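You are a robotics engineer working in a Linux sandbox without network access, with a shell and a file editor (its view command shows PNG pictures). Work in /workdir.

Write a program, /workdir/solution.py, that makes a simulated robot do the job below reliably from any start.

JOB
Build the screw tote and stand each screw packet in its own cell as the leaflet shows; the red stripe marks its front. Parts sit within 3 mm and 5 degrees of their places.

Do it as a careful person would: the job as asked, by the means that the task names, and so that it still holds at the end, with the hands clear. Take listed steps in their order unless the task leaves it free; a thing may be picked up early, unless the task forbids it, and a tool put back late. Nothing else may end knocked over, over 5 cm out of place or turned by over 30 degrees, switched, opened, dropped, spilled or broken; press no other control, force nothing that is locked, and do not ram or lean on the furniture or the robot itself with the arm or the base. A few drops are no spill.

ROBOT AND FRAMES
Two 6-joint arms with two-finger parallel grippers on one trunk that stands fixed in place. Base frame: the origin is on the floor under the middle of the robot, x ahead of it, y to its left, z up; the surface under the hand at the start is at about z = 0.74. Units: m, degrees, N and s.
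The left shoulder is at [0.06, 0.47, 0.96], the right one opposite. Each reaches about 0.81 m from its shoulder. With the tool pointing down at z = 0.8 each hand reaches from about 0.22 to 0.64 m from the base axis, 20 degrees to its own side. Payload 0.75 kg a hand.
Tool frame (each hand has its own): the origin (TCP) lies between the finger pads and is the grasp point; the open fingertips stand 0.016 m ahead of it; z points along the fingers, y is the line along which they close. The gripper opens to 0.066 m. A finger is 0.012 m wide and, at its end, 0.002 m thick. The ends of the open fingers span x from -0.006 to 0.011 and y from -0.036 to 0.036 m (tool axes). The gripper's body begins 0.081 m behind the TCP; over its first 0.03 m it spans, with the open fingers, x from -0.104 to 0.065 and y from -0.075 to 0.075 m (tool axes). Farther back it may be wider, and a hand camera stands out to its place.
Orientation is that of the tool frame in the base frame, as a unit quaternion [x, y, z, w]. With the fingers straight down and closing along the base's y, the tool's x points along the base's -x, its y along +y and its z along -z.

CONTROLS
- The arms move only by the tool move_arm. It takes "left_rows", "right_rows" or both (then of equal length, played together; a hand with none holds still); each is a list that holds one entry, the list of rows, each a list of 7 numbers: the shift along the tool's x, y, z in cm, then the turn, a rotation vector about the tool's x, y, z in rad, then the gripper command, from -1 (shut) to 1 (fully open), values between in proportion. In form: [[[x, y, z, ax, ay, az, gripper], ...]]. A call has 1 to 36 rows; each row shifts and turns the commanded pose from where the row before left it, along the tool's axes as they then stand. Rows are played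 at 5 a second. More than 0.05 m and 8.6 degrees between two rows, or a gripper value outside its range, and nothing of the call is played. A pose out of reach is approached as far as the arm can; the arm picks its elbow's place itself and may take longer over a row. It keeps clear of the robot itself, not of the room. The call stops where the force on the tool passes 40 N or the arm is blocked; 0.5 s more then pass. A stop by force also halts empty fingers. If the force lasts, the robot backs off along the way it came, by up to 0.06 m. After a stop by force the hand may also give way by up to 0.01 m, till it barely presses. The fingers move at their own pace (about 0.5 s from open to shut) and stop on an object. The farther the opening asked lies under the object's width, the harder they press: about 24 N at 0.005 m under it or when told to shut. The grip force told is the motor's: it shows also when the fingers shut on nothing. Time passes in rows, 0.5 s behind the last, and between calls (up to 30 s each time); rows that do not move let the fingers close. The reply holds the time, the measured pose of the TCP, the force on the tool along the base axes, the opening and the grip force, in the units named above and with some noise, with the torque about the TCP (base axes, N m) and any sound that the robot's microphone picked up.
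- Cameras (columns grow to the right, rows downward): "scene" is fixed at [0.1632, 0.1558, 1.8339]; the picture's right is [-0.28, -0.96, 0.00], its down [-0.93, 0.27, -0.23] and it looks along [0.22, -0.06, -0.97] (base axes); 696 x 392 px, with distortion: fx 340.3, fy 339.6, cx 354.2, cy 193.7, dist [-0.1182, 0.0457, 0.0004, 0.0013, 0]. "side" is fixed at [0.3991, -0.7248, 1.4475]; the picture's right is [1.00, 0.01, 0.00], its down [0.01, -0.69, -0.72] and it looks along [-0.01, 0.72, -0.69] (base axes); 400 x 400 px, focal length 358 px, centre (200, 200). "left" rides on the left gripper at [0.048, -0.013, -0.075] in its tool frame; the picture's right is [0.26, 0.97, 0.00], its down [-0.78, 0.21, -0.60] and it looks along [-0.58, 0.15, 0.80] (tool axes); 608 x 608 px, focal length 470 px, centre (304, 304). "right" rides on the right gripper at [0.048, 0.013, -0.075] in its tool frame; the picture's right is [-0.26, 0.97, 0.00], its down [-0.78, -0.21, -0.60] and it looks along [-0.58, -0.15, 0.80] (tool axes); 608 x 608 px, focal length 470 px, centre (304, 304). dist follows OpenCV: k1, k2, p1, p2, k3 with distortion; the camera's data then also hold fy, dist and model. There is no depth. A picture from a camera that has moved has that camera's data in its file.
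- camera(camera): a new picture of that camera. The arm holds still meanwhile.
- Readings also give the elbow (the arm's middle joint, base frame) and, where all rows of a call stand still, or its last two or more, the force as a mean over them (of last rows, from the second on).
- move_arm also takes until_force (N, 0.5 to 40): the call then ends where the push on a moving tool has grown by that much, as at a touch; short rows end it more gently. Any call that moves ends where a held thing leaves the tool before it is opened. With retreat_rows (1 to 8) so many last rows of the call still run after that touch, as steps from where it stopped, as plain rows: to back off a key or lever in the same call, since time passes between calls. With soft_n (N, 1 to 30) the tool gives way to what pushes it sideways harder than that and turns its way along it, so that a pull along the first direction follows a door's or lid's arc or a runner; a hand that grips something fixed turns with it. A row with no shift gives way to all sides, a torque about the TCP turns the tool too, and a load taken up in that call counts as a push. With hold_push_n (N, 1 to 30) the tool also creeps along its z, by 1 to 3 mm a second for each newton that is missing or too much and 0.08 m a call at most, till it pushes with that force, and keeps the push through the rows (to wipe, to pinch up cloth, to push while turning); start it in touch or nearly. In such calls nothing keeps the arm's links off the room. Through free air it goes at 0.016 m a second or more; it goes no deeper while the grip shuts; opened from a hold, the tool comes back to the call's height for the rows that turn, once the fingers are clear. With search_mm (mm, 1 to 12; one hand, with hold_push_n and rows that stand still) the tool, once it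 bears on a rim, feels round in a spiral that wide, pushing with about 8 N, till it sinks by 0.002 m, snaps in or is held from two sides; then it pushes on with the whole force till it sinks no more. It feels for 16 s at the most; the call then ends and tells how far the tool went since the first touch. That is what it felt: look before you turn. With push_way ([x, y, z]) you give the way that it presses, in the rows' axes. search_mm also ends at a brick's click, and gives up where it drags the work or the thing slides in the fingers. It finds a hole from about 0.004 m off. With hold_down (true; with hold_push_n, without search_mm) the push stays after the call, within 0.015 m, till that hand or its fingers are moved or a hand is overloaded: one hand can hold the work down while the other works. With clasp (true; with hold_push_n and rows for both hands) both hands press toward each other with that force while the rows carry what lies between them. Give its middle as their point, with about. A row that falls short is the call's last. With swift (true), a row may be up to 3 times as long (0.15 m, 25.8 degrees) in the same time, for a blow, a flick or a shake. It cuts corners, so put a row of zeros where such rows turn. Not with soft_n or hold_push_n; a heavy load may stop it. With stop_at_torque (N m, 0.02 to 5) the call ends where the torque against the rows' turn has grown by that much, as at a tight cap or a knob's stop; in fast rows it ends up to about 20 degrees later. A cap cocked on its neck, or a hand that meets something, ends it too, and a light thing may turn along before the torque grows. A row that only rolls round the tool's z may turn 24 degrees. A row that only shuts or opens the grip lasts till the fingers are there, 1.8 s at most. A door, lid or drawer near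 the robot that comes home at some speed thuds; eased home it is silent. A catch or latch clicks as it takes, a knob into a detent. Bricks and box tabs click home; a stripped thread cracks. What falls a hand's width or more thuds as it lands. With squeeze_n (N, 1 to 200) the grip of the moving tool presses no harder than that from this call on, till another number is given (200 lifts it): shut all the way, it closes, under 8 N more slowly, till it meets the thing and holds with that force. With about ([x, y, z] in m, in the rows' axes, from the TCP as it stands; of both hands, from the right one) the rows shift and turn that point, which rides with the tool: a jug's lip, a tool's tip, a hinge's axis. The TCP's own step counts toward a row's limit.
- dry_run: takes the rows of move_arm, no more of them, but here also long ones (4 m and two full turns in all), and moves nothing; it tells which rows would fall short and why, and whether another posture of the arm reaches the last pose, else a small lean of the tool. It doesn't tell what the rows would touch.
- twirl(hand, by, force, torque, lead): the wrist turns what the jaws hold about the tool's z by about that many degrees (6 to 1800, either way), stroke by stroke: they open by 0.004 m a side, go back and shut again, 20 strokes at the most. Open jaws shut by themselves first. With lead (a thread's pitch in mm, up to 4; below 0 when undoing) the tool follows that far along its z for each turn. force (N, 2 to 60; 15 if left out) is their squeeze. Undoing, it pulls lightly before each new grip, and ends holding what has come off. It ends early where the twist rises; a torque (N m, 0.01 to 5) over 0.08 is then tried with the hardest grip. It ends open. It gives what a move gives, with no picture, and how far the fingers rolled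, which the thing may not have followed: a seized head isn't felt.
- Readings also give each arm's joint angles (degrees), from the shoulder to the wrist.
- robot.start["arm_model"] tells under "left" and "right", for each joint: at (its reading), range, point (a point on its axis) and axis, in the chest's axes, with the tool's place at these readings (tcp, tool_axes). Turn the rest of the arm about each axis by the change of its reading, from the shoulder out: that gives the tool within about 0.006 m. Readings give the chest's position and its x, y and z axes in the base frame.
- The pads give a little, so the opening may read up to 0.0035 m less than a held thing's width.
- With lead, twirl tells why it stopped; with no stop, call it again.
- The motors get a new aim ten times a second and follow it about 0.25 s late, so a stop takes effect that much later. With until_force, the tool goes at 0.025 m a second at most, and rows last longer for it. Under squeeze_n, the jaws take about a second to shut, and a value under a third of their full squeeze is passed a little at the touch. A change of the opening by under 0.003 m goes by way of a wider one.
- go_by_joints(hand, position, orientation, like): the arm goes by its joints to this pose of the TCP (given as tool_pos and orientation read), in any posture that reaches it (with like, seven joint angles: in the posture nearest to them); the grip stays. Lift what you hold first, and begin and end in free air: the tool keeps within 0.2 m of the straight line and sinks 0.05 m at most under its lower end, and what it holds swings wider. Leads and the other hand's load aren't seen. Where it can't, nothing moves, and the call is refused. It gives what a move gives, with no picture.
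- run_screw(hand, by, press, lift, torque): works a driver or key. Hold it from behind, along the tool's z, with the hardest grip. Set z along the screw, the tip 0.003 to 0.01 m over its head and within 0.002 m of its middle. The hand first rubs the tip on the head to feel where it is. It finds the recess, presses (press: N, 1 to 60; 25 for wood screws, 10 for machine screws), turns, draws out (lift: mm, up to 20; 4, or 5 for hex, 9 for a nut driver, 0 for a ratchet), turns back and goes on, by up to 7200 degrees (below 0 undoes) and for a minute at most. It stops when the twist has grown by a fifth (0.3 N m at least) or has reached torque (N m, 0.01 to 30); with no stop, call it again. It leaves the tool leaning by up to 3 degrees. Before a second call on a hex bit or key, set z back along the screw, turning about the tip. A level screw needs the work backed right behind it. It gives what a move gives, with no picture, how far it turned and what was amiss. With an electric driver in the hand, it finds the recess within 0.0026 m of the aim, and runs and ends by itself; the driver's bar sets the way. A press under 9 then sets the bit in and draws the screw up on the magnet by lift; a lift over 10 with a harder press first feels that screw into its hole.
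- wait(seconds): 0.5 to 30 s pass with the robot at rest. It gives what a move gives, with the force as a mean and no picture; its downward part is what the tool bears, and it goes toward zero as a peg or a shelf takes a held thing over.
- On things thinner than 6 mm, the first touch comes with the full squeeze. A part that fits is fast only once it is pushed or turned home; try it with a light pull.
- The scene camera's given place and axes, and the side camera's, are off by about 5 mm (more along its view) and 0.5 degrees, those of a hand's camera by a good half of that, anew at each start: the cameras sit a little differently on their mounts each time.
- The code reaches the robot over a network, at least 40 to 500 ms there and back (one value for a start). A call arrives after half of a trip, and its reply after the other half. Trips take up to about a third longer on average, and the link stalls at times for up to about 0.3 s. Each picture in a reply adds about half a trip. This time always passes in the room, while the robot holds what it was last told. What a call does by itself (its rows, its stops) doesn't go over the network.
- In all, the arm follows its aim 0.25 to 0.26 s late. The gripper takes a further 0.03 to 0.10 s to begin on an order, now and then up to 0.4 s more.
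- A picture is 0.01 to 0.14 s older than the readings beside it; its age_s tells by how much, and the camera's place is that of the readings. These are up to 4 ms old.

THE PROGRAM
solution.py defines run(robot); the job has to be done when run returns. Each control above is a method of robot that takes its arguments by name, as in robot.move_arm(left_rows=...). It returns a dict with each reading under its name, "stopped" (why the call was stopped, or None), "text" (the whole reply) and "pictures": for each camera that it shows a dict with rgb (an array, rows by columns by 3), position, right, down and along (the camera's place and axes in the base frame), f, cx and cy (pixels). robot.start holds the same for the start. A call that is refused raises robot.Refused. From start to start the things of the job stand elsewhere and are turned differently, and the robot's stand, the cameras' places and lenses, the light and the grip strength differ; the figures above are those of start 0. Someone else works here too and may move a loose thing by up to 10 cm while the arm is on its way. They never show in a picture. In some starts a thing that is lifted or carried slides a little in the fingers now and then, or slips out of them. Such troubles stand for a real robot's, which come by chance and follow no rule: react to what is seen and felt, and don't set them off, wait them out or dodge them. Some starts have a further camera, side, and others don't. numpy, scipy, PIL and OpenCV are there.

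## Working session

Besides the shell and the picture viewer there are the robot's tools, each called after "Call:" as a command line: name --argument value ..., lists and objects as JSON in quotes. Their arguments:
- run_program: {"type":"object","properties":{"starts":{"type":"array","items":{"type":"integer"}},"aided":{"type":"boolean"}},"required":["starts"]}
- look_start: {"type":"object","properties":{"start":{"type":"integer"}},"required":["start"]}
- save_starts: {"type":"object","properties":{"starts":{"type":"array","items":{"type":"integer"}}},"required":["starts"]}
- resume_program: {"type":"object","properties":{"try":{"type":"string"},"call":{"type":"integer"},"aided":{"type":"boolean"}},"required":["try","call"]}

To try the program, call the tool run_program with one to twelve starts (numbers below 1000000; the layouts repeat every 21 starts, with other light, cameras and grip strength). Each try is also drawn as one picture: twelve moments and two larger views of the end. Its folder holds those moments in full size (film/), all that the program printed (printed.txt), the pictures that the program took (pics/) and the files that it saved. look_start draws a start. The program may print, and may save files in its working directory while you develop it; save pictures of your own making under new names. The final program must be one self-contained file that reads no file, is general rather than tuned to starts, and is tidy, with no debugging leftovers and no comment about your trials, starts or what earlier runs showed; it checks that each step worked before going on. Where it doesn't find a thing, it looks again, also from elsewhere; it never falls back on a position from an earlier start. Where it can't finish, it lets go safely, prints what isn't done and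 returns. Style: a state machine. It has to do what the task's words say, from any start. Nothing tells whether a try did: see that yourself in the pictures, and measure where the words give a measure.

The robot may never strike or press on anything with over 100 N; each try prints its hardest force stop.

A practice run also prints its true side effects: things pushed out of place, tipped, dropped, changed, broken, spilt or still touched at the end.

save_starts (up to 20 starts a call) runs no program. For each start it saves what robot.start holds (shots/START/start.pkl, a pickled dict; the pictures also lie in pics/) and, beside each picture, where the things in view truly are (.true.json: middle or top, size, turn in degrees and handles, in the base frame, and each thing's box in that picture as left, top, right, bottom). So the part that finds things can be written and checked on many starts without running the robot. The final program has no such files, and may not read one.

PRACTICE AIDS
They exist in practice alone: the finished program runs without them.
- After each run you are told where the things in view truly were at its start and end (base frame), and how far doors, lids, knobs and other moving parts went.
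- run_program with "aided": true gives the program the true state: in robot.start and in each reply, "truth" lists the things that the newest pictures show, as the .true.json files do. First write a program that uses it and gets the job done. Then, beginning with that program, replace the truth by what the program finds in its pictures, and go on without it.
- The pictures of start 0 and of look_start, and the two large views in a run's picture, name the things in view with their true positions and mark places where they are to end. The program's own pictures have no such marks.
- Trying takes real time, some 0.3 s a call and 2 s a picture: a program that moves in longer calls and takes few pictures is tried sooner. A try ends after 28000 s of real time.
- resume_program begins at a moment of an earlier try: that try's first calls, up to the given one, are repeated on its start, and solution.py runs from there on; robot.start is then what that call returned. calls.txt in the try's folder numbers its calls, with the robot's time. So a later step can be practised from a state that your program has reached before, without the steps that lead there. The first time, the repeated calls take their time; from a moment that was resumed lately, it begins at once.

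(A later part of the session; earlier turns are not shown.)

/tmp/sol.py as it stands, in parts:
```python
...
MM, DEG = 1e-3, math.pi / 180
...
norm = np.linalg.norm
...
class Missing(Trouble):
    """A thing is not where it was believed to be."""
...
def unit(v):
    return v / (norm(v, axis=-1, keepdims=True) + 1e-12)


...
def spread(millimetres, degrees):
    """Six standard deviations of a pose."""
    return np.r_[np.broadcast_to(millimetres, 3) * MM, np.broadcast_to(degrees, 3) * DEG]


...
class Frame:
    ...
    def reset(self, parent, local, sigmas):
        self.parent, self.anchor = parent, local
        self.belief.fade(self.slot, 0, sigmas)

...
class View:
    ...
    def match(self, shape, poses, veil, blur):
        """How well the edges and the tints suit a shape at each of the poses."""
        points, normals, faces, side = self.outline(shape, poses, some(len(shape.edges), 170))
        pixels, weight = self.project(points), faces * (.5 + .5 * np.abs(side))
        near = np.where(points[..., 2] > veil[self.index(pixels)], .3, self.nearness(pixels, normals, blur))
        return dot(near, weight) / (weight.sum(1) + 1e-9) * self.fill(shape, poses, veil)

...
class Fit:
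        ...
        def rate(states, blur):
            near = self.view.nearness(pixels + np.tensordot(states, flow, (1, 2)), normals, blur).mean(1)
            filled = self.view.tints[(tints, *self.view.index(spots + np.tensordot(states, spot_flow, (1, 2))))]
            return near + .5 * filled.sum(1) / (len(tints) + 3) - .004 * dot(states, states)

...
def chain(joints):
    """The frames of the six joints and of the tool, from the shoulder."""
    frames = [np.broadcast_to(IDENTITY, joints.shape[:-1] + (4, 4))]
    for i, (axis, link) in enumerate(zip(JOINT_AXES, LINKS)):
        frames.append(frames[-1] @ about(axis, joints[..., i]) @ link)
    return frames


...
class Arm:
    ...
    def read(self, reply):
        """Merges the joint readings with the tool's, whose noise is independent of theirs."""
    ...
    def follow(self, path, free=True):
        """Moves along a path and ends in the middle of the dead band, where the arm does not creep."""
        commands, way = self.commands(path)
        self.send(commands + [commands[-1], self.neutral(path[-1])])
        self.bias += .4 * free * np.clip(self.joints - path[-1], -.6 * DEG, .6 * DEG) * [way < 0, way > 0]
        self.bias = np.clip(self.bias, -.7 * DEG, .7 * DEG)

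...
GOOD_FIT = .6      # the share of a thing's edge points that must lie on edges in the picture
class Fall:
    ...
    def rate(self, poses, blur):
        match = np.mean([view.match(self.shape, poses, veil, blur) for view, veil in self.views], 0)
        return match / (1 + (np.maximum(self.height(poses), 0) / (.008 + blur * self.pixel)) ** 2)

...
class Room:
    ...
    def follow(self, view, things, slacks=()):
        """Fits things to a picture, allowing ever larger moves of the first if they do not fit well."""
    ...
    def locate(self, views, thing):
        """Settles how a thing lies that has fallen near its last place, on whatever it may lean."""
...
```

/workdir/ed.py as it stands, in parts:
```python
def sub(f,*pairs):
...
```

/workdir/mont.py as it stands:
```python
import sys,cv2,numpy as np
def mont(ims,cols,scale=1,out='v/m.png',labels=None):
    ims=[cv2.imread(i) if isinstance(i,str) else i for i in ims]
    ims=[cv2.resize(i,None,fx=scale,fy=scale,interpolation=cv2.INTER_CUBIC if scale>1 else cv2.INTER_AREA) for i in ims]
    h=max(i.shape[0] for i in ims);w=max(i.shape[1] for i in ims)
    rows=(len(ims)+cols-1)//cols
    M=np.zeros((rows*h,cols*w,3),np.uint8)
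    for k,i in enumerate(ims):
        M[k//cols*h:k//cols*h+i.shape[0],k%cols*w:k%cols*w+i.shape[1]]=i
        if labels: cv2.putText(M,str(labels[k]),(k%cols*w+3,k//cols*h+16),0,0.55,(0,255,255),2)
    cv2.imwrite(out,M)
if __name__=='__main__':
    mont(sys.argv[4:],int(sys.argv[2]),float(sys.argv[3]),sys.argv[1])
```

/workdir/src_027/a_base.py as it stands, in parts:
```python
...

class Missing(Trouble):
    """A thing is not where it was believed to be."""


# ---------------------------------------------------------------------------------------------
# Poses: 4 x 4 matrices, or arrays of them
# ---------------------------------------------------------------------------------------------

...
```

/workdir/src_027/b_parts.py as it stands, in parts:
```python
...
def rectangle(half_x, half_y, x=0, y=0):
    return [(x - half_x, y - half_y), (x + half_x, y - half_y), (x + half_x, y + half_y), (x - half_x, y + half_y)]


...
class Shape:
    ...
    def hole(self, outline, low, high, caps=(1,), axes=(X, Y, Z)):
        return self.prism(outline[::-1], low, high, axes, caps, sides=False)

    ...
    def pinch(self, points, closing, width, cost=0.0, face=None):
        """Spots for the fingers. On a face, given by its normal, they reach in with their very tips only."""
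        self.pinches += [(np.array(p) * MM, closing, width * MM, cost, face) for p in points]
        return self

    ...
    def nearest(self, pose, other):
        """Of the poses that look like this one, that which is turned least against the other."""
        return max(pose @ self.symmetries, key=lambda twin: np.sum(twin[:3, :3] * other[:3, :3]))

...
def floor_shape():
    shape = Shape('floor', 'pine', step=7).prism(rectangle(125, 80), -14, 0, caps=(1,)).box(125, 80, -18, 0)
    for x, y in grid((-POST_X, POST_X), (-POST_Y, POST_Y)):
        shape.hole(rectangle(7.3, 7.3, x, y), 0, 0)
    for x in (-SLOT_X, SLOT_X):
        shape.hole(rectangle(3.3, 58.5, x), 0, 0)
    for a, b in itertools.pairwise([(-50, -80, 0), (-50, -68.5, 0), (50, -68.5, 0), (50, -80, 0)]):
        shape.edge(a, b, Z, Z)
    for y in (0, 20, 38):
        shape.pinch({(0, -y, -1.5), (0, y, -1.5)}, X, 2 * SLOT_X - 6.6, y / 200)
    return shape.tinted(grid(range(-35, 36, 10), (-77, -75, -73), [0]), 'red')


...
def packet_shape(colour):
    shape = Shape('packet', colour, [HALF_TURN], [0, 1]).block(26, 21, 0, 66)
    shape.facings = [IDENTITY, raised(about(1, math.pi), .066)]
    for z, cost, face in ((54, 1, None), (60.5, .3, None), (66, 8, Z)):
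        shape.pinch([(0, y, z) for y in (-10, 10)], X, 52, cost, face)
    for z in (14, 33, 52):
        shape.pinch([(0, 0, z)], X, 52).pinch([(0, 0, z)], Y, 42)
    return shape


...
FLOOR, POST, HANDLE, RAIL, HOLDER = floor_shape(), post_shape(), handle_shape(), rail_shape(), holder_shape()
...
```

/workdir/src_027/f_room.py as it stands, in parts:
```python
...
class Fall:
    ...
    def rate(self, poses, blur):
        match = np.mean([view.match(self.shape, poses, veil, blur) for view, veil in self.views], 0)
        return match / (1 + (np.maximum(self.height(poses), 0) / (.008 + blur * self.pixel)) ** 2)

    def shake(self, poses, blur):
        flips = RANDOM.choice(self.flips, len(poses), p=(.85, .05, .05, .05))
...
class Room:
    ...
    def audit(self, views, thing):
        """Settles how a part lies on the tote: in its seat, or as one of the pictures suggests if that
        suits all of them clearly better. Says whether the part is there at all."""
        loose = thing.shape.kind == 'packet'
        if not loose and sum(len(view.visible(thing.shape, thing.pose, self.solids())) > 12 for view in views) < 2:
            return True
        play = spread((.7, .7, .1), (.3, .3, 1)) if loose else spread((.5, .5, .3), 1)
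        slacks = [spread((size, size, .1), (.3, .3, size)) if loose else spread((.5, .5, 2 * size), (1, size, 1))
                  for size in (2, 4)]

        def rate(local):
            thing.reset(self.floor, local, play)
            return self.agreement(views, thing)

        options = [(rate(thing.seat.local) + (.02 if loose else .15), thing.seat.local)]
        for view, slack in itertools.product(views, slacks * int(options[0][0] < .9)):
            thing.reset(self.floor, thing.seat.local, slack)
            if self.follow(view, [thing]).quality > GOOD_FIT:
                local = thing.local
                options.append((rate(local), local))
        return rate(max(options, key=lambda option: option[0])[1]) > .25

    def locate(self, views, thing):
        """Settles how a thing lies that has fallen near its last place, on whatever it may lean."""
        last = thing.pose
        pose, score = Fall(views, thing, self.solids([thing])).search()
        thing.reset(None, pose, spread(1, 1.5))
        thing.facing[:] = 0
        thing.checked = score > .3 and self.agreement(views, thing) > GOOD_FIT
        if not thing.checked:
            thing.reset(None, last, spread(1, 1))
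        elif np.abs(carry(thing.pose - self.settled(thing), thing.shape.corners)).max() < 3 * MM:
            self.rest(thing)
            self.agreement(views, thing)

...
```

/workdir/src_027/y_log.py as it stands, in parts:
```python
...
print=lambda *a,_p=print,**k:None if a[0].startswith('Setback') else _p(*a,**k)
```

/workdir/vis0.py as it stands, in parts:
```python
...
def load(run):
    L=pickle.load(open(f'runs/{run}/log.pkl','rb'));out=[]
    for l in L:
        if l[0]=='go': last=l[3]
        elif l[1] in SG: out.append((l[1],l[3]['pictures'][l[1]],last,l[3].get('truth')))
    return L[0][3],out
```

```bash
cd /workdir && cat > t.py <<'E'
from dev import *
import collections
R=collections.defaultdict(list)
for d in sum([glob.glob(f'runs/{r}_*') for r in ('025','026','027','028')],[]):
    if not os.path.exists(d+'/moves.pkl'): continue
    for side,n,q0,goal,c,way,q,held,rows,last in pickle.load(open(d+'/moves.pkl','rb')):
        a,g,t=(chain(x)[-1] for x in (q0,goal,q))
        if held and rows>=12 and norm((a-g)[:3,3])<.03 and -.016<(g-a)[2,3]<-.006:
            e=(t-g)[:3,3]/MM;r=unit(g[:3,3]*[1,1,0]);s=np.cross(Z,r)
            tilt=Rotation.from_matrix(a[:3,:3]@g[:3,:3].T).as_rotvec();sl=unit(np.cross(tilt,Z))*(-1 if held=='rail' else 1)
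            R[held].append((e@r,e@s,e[2],sl@r,sl@s,g[:3,2]@r,g[:3,2]@s))
for k,v in R.items():
    v=np.array(v);b=v[:,2]>3.2
    print(k,len(v),'blocked',b.sum(),'mean err (rad,tan,z)',v[b,:3].mean(0),'sd',v[b,:3].std(0),'| free',v[~b,:3].mean(0))
    for name,m in (('slide outward',v[:,3]>.3),('across',abs(v[:,3])<=.3),('inward',v[:,3]<-.3)):
        if m.any(): print('   ',name,m.sum(),'blocked',(m&b).sum(),v[m&b,:3].mean(0) if (m&b).any() else '')
E
python3 t.py 2>/dev/null
```

```text
post 231 blocked 67 mean err (rad,tan,z) [ 2.48 -0.19  7.01] sd [1.16 0.75 1.89] | free [0.71 0.01 0.56]
    slide outward 82 blocked 17 [ 2.3  -0.06  3.98]
    across 87 blocked 45 [ 2.61 -0.29  8.1 ]
    inward 62 blocked 5 [1.92 0.32 7.55]
divider 82 blocked 2 mean err (rad,tan,z) [0.18 0.35 4.81] sd [0.4  0.04 1.43] | free [-0.01  0.09  0.18]
    slide outward 26 blocked 0 
    inward 56 blocked 2 [0.18 0.35 4.81]
long wall 79 blocked 2 mean err (rad,tan,z) [0.04 1.17 3.89] sd [0.46 0.02 0.23] | free [-0.19  0.1   0.36]
    slide outward 22 blocked 1 [0.5  1.15 3.66]
    inward 57 blocked 1 [-0.43  1.18  4.11]
short wall 94 blocked 12 mean err (rad,tan,z) [ 1.22 -0.62  5.26] sd [1.16 0.91 1.52] | free [-0.07 -0.21 -0.04]
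    slide outward 36 blocked 0 
    inward 58 blocked 12 [ 1.22 -0.62  5.26]
rail 127 blocked 43 mean err (rad,tan,z) [ 1.96 -0.02  5.84] sd [0.88 0.84 1.43] | free [-0.15 -0.   -0.09]
    slide outward 62 blocked 10 [1.09 0.07 5.96]
    inward 65 blocked 33 [ 2.23 -0.05  5.81]
handle 11 blocked 0 mean err (rad,tan,z) [nan nan nan] sd [nan nan nan] | free [-0.23  0.41 -0.46]
    slide outward 4 blocked 0 
    inward 7 blocked 0 
```

```bash
cd /workdir && W=170 ./lg 027_start100030 470 600 'PLAN|TROUBLE|LOCATE|fit@.* (short|rack)|sight' | head -48; W=170 ./lg 027_start100033 612 640 'PLAN|TROUBLE|LOCATE|fit@.* (handle)|sight|move' | head -20;  W=170 ./lg 027_start100033 955 990 'PLAN|TROUBLE|LOCATE|fit@.* (red)|sight|move' | head -20
```

```text
[473 856] fit@473 rack n0 q0.00 z0 [0 -0 -0 0 -0 -0.]
[473 856] fit@473 short wall n12 q0.92 z0 [-1.5 -0.2 0.9 -0.3 1.2 0.1]
[478 871] fit@478 short wall n14 q1.00 z1 [0.4 0 -1.2 0.3 -0.8 -0.1]
[482 879] fit@482 rack n0 q0.00 z0 [0 0 -0 0 -0 0.]
[482 879] fit@482 short wall n4 q0.00 z0 [0 -0 0 -0 -0 -0.]
[482 879] TROUBLE the short wall has moved ['hand_over', 'take_over', 'pick']
[486 887] fit@486 short wall n18 q0.89 z0 [0.8 -0 -1.4 0.2 -2.1 0.1]
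[494 900] sight@494 short wall 0.87 [508.42 529.06 740 ]
[494 900] fit@494 short wall n95 q0.86 z1 [-0.1 -0 0.1 -0.1 0 0 ]
[495 900] PLAN short wall left from [508 529 762.] to [508 529 740.] lean 0 0 at [45 0 31.] w 0.006 final False [('r', -30.0, 0.0, 13.0)] 0.4s
[498 904] fit@498 short wall n58 q0.98 z0 [0 0.3 -0 -0.1 -0 -0.1]
[504 912] fit@504 short wall n15 q0.93 z0 [0 -0.3 -1 -0.3 -1.1 0 ]
[509 925] fit@509 short wall n17 q0.94 z1 [-0.2 0.2 -0.1 0.4 0.3 -0.1]
[513 933] fit@513 rack n0 q0.00 z0 [0 0 0 -0 -0 0.]
[513 933] fit@513 short wall n5 q0.00 z0 [0 0 0 -0 -0 -0.]
[513 933] TROUBLE the short wall has moved ['hand_over', 'take_over', 'pick']
[517 941] fit@517 short wall n19 q0.95 z1 [-0.1 0.1 -0.1 -0.1 0.5 -0.2]
[525 953] fit@525 rack n116 q0.91 z5 [0.2 0.6 0.1 -0 -0 0.2]
[525 953] sight@525 short wall 0.80 [509.8 469.9 740 ]
[525 953] fit@525 short wall n95 q0.98 z1 [-0.1 -0.4 -0.2 -0.1 0 -0.3]
[526 953] PLAN short wall left from [510 470 762.] to [510 470 740.] lean 0 0 at [-45 0 31.] w 0.006 final False [('r', 30.0, 0.0, 13.0)] 0.5s
[529 958] fit@529 rack n46 q1.00 z3 [0.1 0.5 0.2 0 -0 0.1]
[529 958] fit@529 short wall n31 q0.90 z1 [0.3 0.1 -0.1 -0.1 0 0 ]
[535 966] fit@535 short wall n25 q1.00 z0 [-0 -0.2 -0.1 -0.3 0.1 0 ]
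[540 980] fit@540 short wall n24 q0.96 z0 [-0 0.1 0 0.2 0 0 ]
[544 988] fit@544 rack n128 q0.95 z3 [0.1 0.3 0.4 0.1 0 -0 ]
[544 988] fit@544 short wall n4 q0.00 z0 [0 -0 0 0 -0 -0.]
[544 988] TROUBLE the short wall has moved ['hand_over', 'take_over', 'pick']
[548 995] fit@548 short wall n24 q1.00 z0 [0.1 0 0.2 -0.1 -0.1 0 ]
[556 1009] fit@556 rack n38 q0.97 z1 [-0 0.4 -0.2 -0 0 0.1]
[556 1009] sight@556 short wall 0.77 [510.84 458.08 740 ]
[556 1009] fit@556 short wall n82 q0.94 z1 [0.4 -0.1 -0 0.1 0.1 0.2]
[557 1009] PLAN short wall left from [511 458 762.] to [511 458 740.] lean 0 0 at [45 0 31.] w 0.006 final False [('r', -30.0, 0.0, 13.0)] 0.5s
[560 1015] fit@560 short wall n48 q0.98 z2 [-0.6 0.2 0.1 0.1 -0.2 0.2]
[567 1025] fit@567 short wall n19 q1.00 z1 [-0.8 0.2 0.2 0.3 0.3 -0 ]
[572 1040] fit@572 short wall n19 q0.89 z2 [1.2 1.5 -0.1 -0.2 -1.9 -2.3]
[576 1047] fit@576 short wall n8 q0.00 z0 [0 0 0 -0 0 -0.]
[576 1047] TROUBLE the short wall has moved ['hand_over', 'take_over', 'pick']
[580 1057] fit@580 short wall n22 q0.95 z2 [-0.9 -0.4 -1.7 1 0.5 0.8]
[589 1070] sight@589 short wall 0.83 [559.1 490.89 740 ]
[589 1070] fit@589 short wall n86 q1.00 z1 [-0 -0 -0.2 -0.1 -0 0.1]
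[589 1070] PLAN short wall left from [559 491 762.] to [559 491 740.] lean 15 15 at [45 0 13.] w 0.006 final False [('r', -30.0, 0.0, 13.0)] 0.4s
[592 1075] fit@592 short wall n70 q0.97 z4 [-0 -1.2 -0 0 -0 -0.1]
[600 1086] fit@600 short wall n11 q0.91 z0 [-0.2 -0.2 0.1 -0 0.1 0.1]
[613 1109] move left rows9 to [446.7 122.2 914.6] err [1.2 -1.1 8.9] dq [-0.1 -1.05 0.02 0.21 -0.26 0.02] w 0.066
[615 1110] PLAN handle left from [361 43 816.] to [359 43 758.] lean 2 0 at [0 0 104.] w 0.006 final True [] 0.2s
[616 1117] move right rows25 to [270.6 -548.7 996.3] err [0.5 1.1 -3.7] dq [0.35 0.66 0.21 -0.04 -0.18 0.23] w 0.066
[617 1125] move left rows33 to [366.4 46.1 925.9] err [0.9 1.4 0.2] dq [0.14 -0.38 0.63 0.08 -0.49 0.09] w 0.066
[619 1126] fit@619 handle n28 q0.82 z0 [0.1 -0.2 -0.1 -0.1 0.2 -0.1]
[621 1129] move left rows1 to [364.8 42.5 924.9] err [-1.4 0.4 -0.2] dq [-0.14 -0.22 0.44 0.12 -0.13 -0.02] w 0.017
[622 1131] move left rows5 to [366.8 43 896.2] err [1.7 0.4 -0.9] dq [0.24 0.33 -0.42 -0.17 0.22 0.13] w 0.017
[623 1133] move left rows4 to [369.8 43.2 890.5] err [5.7 0.2 15.3] dq [0.41 -1.26 -0.71 0.25 0.51 0.2 ] w 0.0174
[624 1134] move left rows2 to [370 43.3 890.3] err [6 0.3 15.1] dq [0.41 -1.38 -0.46 0.33 0.2 0.19] w 0.0174
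[625 1136] move left rows2 to [369.6 43.1 890.4] err [5.5 0.1 15.3] dq [0.41 -1.57 -0.14 0.18 -0.1 0.2 ] w 0.0174
[626 1137] move left rows2 to [364.6 42.7 890.3] err [0.5 -0.2 15.2] dq [0.04 -1.88 0.45 -0.03 0.01 0 ] w 0.0174
[627 1138] move left rows2 to [367.3 42.2 890.4] err [3.2 -0.8 15.2] dq [0.09 -1.56 -0.15 0.35 0.08 -0 ] w 0.0174
[628 1140] move left rows2 to [366.7 42.3 890.1] err [2.7 -0.7 15 ] dq [0.09 -1.58 -0.06 0.24 0.09 0 ] w 0.0174
[628 1140] TROUBLE the fingers do not get around the handle ['pick', 'pick']
[630 1144] move left rows9 to [364.8 41.1 937.6] err [-2.8 -1.1 -2.4] dq [-0.25 -0.26 0.92 -0.19 -0.75 -0.13] w 0.0254
[631 1146] move left rows4 to [371.4 28.6 956.5] err [-1.4 0.3 -2.1] dq [-0.04 -0.02 0.42 -0.17 -0.16 0.14] w 0.0254
[635 1152] move left rows15 to [242.6 62.9 903.9] err [-2.9 0.5 -6.1] dq [-0.29 0.57 0.3 -0.05 -0.22 -0.44] w 0.0654
[638 1160] move left rows27 to [412.3 142.8 904.6] err [-1.6 1.9 -7.4] dq [0.1 0.64 0.37 0.05 -0.05 0.01] w 0.0654
[955 1708] PLAN red packet left from [517 61 773.] to [332 108 758.] lean 15 15 at [0 -10 60.] w 0.052000000000000005 final True [] 0.2s
[956 1714] move right rows21 to [269.3 -547.8 996.8] err [-0.6 2.2 -3.3] dq [0.27 0.24 0.46 0.24 -0.19 0.21] w 0.0533
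[957 1718] move left rows18 to [498.2 71.3 864.3] err [1.3 -1.6 1.2] dq [0.04 0.43 -1.04 -0.27 0.6 -0.01] w 0.0555
[960 1720] fit@960 red packet n70 q0.86 z3 [0.9 1.1 -0.6 -0.4 0 -0.2]
[962 1724] move left rows6 to [503.6 67.8 835.8] err [-0.6 -0.1 0.9] dq [-0.01 -0.18 0.18 -0.15 -0.02 -0.26] w 0.0654
[963 1726] move left rows4 to [508 64.5 815.1] err [-1.1 -0.6 1.5] dq [-0.03 -0.14 -0.05 -0.33 0.3 0.2 ] w 0.0654
[964 1727] move left rows1 to [507.5 65.9 812.2] err [-1.6 0.7 -1.4] dq [0.01 0.13 -0.07 -0.24 0.49 -0.09] w 0.0654
[965 1728] move left rows1 to [509.1 63.9 819.7] err [0 -1.3 6.1] dq [-0.05 -0.62 0.06 -0.14 0.11 -0.1 ] w 0.0654
[966 1729] move left rows1 to [510 64.4 817.4] err [0.9 -0.8 3.8] dq [0.04 -0.14 -0.45 -0.13 0.4 -0.08] w 0.0654
[967 1730] move left rows1 to [510.1 64.6 810.4] err [1.1 -0.5 -3.2] dq [0.04 0.91 -1.22 -0.06 0.72 0.2 ] w 0.0654
[968 1732] TROUBLE the fingers have not got the red packet ['pick', 'pick', 'grip']
[970 1736] move left rows9 to [499.5 68.5 865.7] err [-1.4 -0.3 1.7] dq [-0.03 -0.16 -0.07 -0.3 0.41 0.05] w 0.0081
[971 1738] move left rows7 to [468.3 53.3 851.7] err [0.3 0.5 -0.7] dq [0.02 0.25 -0.37 0.07 0.42 -0.05] w 0.0081
[974 1741] sight@974 red packet 0.00 [0 0 0.]
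[975 1745] move left rows13 to [522.7 120.3 845.5] err [-0 -0.5 0.6] dq [-0.13 -0.29 0.35 0.27 -0.37 -0.01] w 0.066
[977 1746] sight@977 red packet 0.23 [495.94 -7.09 740 ]
[978 1751] move right rows21 to [535.4 -21.4 855.3] err [-1.2 3.7 -1.7] dq [0.3 1.15 -1.96 -0.04 0.84 0.55] w 0.0533
[981 1753] sight@981 red packet 0.26 [489.57 13.4 740 ]
[982 1756] move left rows5 to [502.6 124.8 838 ] err [1.8 0 -1.2] dq [-0.05 0.2 -0.22 0.43 -0.35 -0.24] w 0.066
[984 1757] sight@984 red packet 0.30 [499.27 -20.08 740 ]
```

```bash
cd /workdir && W=170 ./lg 027_start100033 600 680 'AUDIT handle|ERR|STATE [^d]'; W=170 ./lg 027_start100033 984 1020 'LOCATE|PLAN|sight';cd runs/027_start100033; ls o06[01]* o096* o097* | tr '\n' ' '; python3 ../../mont.py ../../v/m.png 3 0.75 o0960.jpg o0974.jpg o0977.jpg $(ls o06[01]*.jpg | tail -4 | head -3)
```

```text
[603 1089] ERR handle True [0.17 -0.11 -0.31 -0.72 -0.32 -0.26] sd [0.76 0.55 0.33 0.3 0.42 0.15]
[605 1093] STATE verify handle
[615 1110] AUDIT handle True 0.95 [0 0.5 -0 -2.4 0.2 -0 ] [(75, 0.55), (147, 0.43), (145, 0.33)]
[615 1110] STATE pick handle
[628 1140] STATE recover handle
[630 1144] STATE take_stock handle
[630 1144] STATE verify handle
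[640 1161] AUDIT handle True 0.22 [0.5 0.5 -0 0 -0.1 -0.4] [(87, 0.92), (134, 0.74), (148, 0.67)]
[640 1161] STATE choose handle
[641 1161] STATE pick rail
[649 1173] STATE insert rail
[653 1180] ERR rail True [1.32 0.93 40.19 -0.11 -0.91 0.22] sd [0.47 0.37 0.98 0.83 0.59 0.22]
[656 1184] ERR rail True [1.81 0.92 40.83 -0.18 -0.27 0.34] sd [0.12 0.29 0.19 0.48 0.17 0.27]
[663 1195] ERR rail True [0.41 -2.36 9.3 -0.08 -0.72 0.21] sd [0.25 0.25 0.4 0.52 0.33 0.18]
[666 1197] ERR rail True [0.2 -0.75 1.07 -0.18 0.25 0.02] sd [0.22 0.23 0.36 0.53 0.34 0.14]
[668 1202] STATE choose rail
[669 1202] STATE pick rail
[984 1757] sight@984 red packet 0.30 [499.27 -20.08 740 ]
[985 1757] PLAN red packet left from [499 -24 773.] to [350 250 740.] lean 30 30 at [0 0 52.] w 0.052000000000000005 final False [] 0.5s
[1009 1800] PLAN red packet left from [351 248 773.] to [332 108 758.] lean 0 0 at [0 -10 60.] w 0.052000000000000005 final True [] 0.3s
o0602.jpg o0603.jpg o0609.jpg o0612.jpg o0615.jpg o0619.jpg o0960.jpg o0974.jpg o0977.jpg 
```

View /workdir/v/m.png

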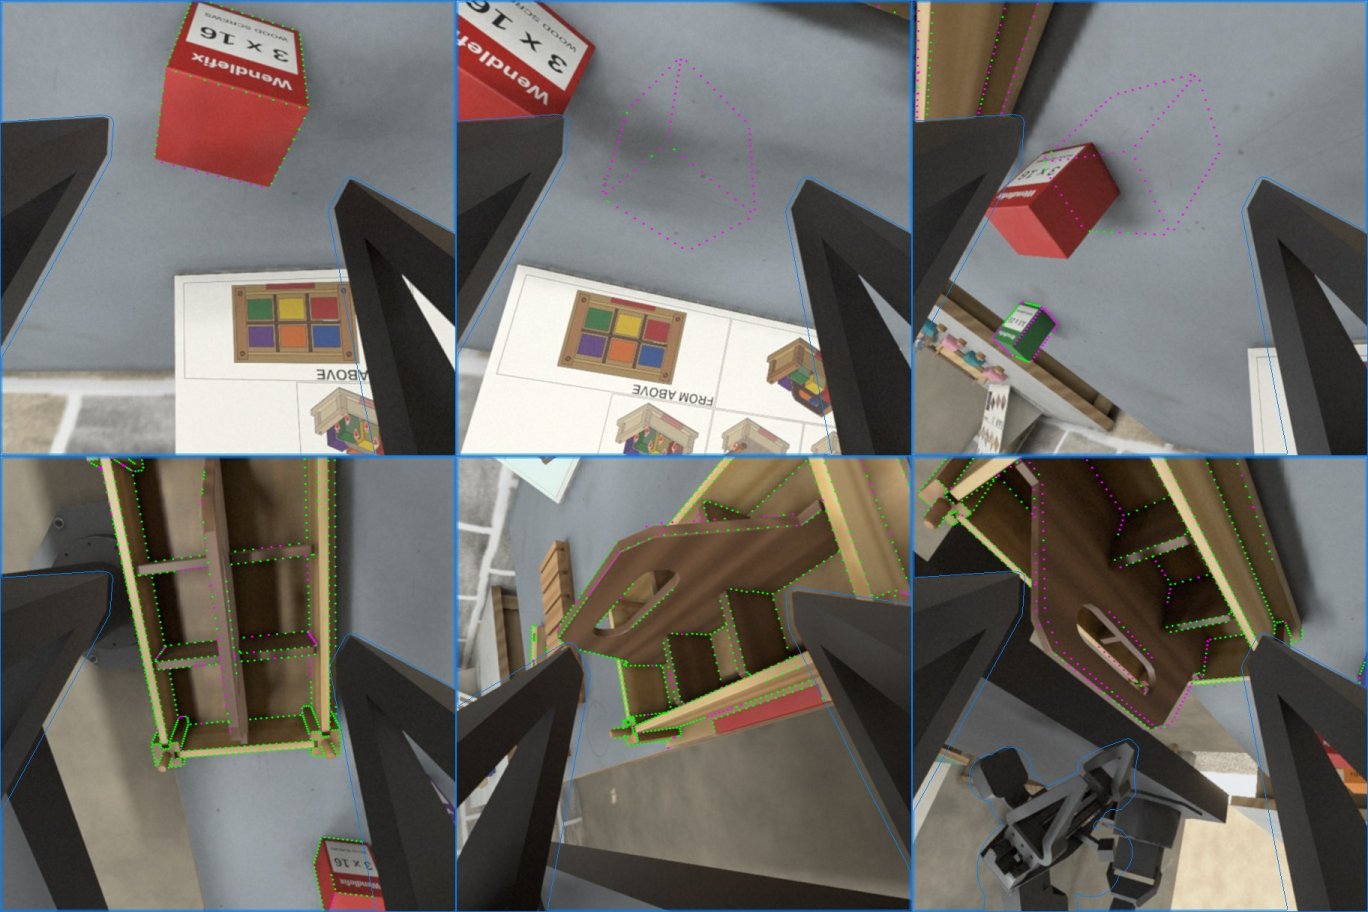

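```bash
cd /workdir && cat ed.py && cat > t.py <<'E'
from ed import sub
sub('a','''class Missing(Trouble):
    """A thing is not where it was believed to be."""
''','''class Missing(Trouble):
    """A thing is not where it was believed to be."""


class Ungraspable(Trouble):
    """No way is found to take a thing where it is wanted."""
''')
sub('b','''        shape.hole(rectangle(7.3, 7.3, x, y), 0, 0)
''','''        shape.hole(rectangle(7.3, 7.3, x, y), 0, 0).pinch([(x, math.copysign(74.65, y), -1.5)], Y, 10.7, 5)
''','''    for z, cost, face in ((54, 1, None), (60.5, .3, None), (66, 8, Z)):''',
'''    for z, cost, face in ((54, 1, None), (60.5, .3, None), (62.5, 1, None), (66, 8, Z)):''')
sub('f','''        match = np.mean([view.match(self.shape, poses, veil, blur) for view, veil in self.views], 0)
''','''        match = np.mean([view.match(self.shape, poses, veil, blur) for view, veil in self.views], 0)
        if self.shape is POST:      # it does not stand on its peg
            match *= poses[:, 2, 2] > -.8
''','''        thing.reset(None, pose, spread(1, 1.5))
''','''        thing.reset(None, thing.shape.nearest(pose, last), spread(1, 1.5))
''',('''        options = [(rate(thing.seat.local) + (.02''','''    def locate('''),
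'''        seated = rate(thing.seat.local)
        options = [(seated + (.02 if loose else .15), thing.seat.local)]
        for view, slack in itertools.product(views, slacks * int(options[0][0] < .9)):
            thing.reset(self.floor, thing.seat.local, slack)
            if self.follow(view, [thing]).quality > GOOD_FIT:
                local = thing.local
                options.append((rate(local), local))
        merit, local = max(options, key=lambda option: option[0])
        if loose or merit > max(options[0][0], GOOD_FIT):
            return rate(local) > .25
        thing.reset(self.floor, thing.seat.local, play)
        return seated > .25

''')
E
python3 - <<'E'
import re
print(open('/workdir/src/b_parts.py').read().split('def hole')[1][:500])
E
```

```text
def sub(f,*pairs):
    p=[g for g in __import__('glob').glob(f'/workdir/src/{f}_*.py')][0];s=open(p).read()
    for a,b in zip(pairs[::2],pairs[1::2]):
        if isinstance(a,tuple):
            assert s.count(a[0])==1,(s.count(a[0]),a[0]);i=s.index(a[0]);j=s.index(a[1],i+1) if a[1] else len(s);s=s[:i]+b+s[j:]
        else:
            assert s.count(a)==1,(s.count(a),a);s=s.replace(a,b)
    open(p,'w').write(s)
(self, outline, low, high, caps=(1,), axes=(X, Y, Z)):
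        return self.prism(outline[::-1], low, high, axes, caps, sides=False)

    def tinted(self, points, tint):
        self.paint = np.concatenate([self.paint, points * MM])
        self.paint_tint = np.r_[self.paint_tint, [list(TINTS).index(tint)] * len(points)]
        return self

    def box(self, half_x, half_y, low, high, y=0, painted=True):
        middle, half = np.array([0, y, (low + high) / 2]), np.array([half_x, half_y, (high -
```

```bash
cd /workdir && cat t.py && wc -l src/*.py && cat ed.py && cat x1.py
```

```text
from ed import sub
sub('a','''class Missing(Trouble):
    """A thing is not where it was believed to be."""
''','''class Missing(Trouble):
    """A thing is not where it was believed to be."""


class Ungraspable(Trouble):
    """No way is found to take a thing where it is wanted."""
''')
sub('b','''        shape.hole(rectangle(7.3, 7.3, x, y), 0, 0)
''','''        shape.hole(rectangle(7.3, 7.3, x, y), 0, 0).pinch([(x, math.copysign(74.65, y), -1.5)], Y, 10.7, 5)
''','''    for z, cost, face in ((54, 1, None), (60.5, .3, None), (66, 8, Z)):''',
'''    for z, cost, face in ((54, 1, None), (60.5, .3, None), (62.5, 1, None), (66, 8, Z)):''')
sub('f','''        match = np.mean([view.match(self.shape, poses, veil, blur) for view, veil in self.views], 0)
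''','''        match = np.mean([view.match(self.shape, poses, veil, blur) for view, veil in self.views], 0)
        if self.shape is POST:      # it does not stand on its peg
            match *= poses[:, 2, 2] > -.8
''','''        thing.reset(None, pose, spread(1, 1.5))
''','''        thing.reset(None, thing.shape.nearest(pose, last), spread(1, 1.5))
''',('''        options = [(rate(thing.seat.local) + (.02''','''    def locate('''),
'''        seated = rate(thing.seat.local)
        options = [(seated + (.02 if loose else .15), thing.seat.local)]
        for view, slack in itertools.product(views, slacks * int(options[0][0] < .9)):
            thing.reset(self.floor, thing.seat.local, slack)
            if self.follow(view, [thing]).quality > GOOD_FIT:
                local = thing.local
                options.append((rate(local), local))
        merit, local = max(options, key=lambda option: option[0])
        if loose or merit > max(options[0][0], GOOD_FIT):
            return rate(local) > .25
        thing.reset(self.floor, thing.seat.local, play)
        return seated > .25

''')
   118 src/a_base.py
   226 src/b_parts.py
   156 src/c_belief.py
   321 src/d_vision.py
   246 src/e_arm.py
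   352 src/f_room.py
   359 src/g_plan.py
   466 src/h_skills.py
   415 src/i_job.py
    30 src/x_draw.py
    85 src/y_log.py
  2774 total
def sub(f,*pairs):
    p=[g for g in __import__('glob').glob(f'/workdir/src/{f}_*.py')][0];s=open(p).read()
    for a,b in zip(pairs[::2],pairs[1::2]):
        if isinstance(a,tuple):
            assert s.count(a[0])==1,(s.count(a[0]),a[0]);i=s.index(a[0]);j=s.index(a[1],i+1) if a[1] else len(s);s=s[:i]+b+s[j:]
        else:
            assert s.count(a)==1,(s.count(a),a);s=s.replace(a,b)
    open(p,'w').write(s)
ODDS=dict(post=.5,rail=.5,packet=.35,holder=.15);DROPPED=collections.Counter()
def _rng():
    if not hasattr(DEV,'rng'): DEV.rng=np.random.default_rng(int(abs(sum(DEV.robot.start['left_tool_pos'])*1e4+DEV.robot.start['right_tool_pos'][0]*1e8)))
    return DEV.rng
@wrap(Arm,'follow')
def _(old,s,path,*a,**k):
    th=s.held
    if 'truth' in DEV.robot.start and th and th.shape is not FLOOR and len(path)>7 and _tb.extract_stack()[-3].name=='reach' and not DEV.job.move.onward and not DEV.job.setbacks>1:
        if _rng().random()<ODDS.get(th.shape.kind,.55)*.15**DROPPED[th]:
            low=carry(s.tool_at(np.array(path))@th.local,th.shape.corners)[...,2].min(1)[:30]-TABLE_Z
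            ok=np.flatnonzero(low<(.075 if _rng().random()<.75 else .11))
            if len(ok):
                i=int(_rng().choice(ok));DROPPED[th]+=1;r=DEV.robot
                class R:
                    Refused=r.Refused;go_by_joints=r.go_by_joints
                    def move_arm(**kw):
                        (key,(rows,)),=kw.items();g=min(2*(s.width+.006)/OPEN-1,1)
                        rows=rows[:i+1]+[x[:6]+[g] for x in rows[i+1:i+3]]+[[0]*6+[g]]+[[0]*6+[-1]]*2
                        return dict(r.move_arm(**{key:[rows]}),stopped='injected')
                log('  DROP',th.name,i,len(path),round(low[i]/MM));s.robot=R
                try: old(s,path,*a,**k)
                finally: s.robot=r
    return old(s,path,*a,**k)
@wrap(Hands,'push_tote')
def _(old,s,way):
    global PUSH_STEP
    PUSH_STEP=float(_rng().choice([.006,.01,.016,.025]));log('  PUSH',PUSH_STEP,way/MM);old(s,way)
DEV.stop=lambda j,n:'truth' in DEV.robot.start and j.abandoned
DEV.limit=3100
```

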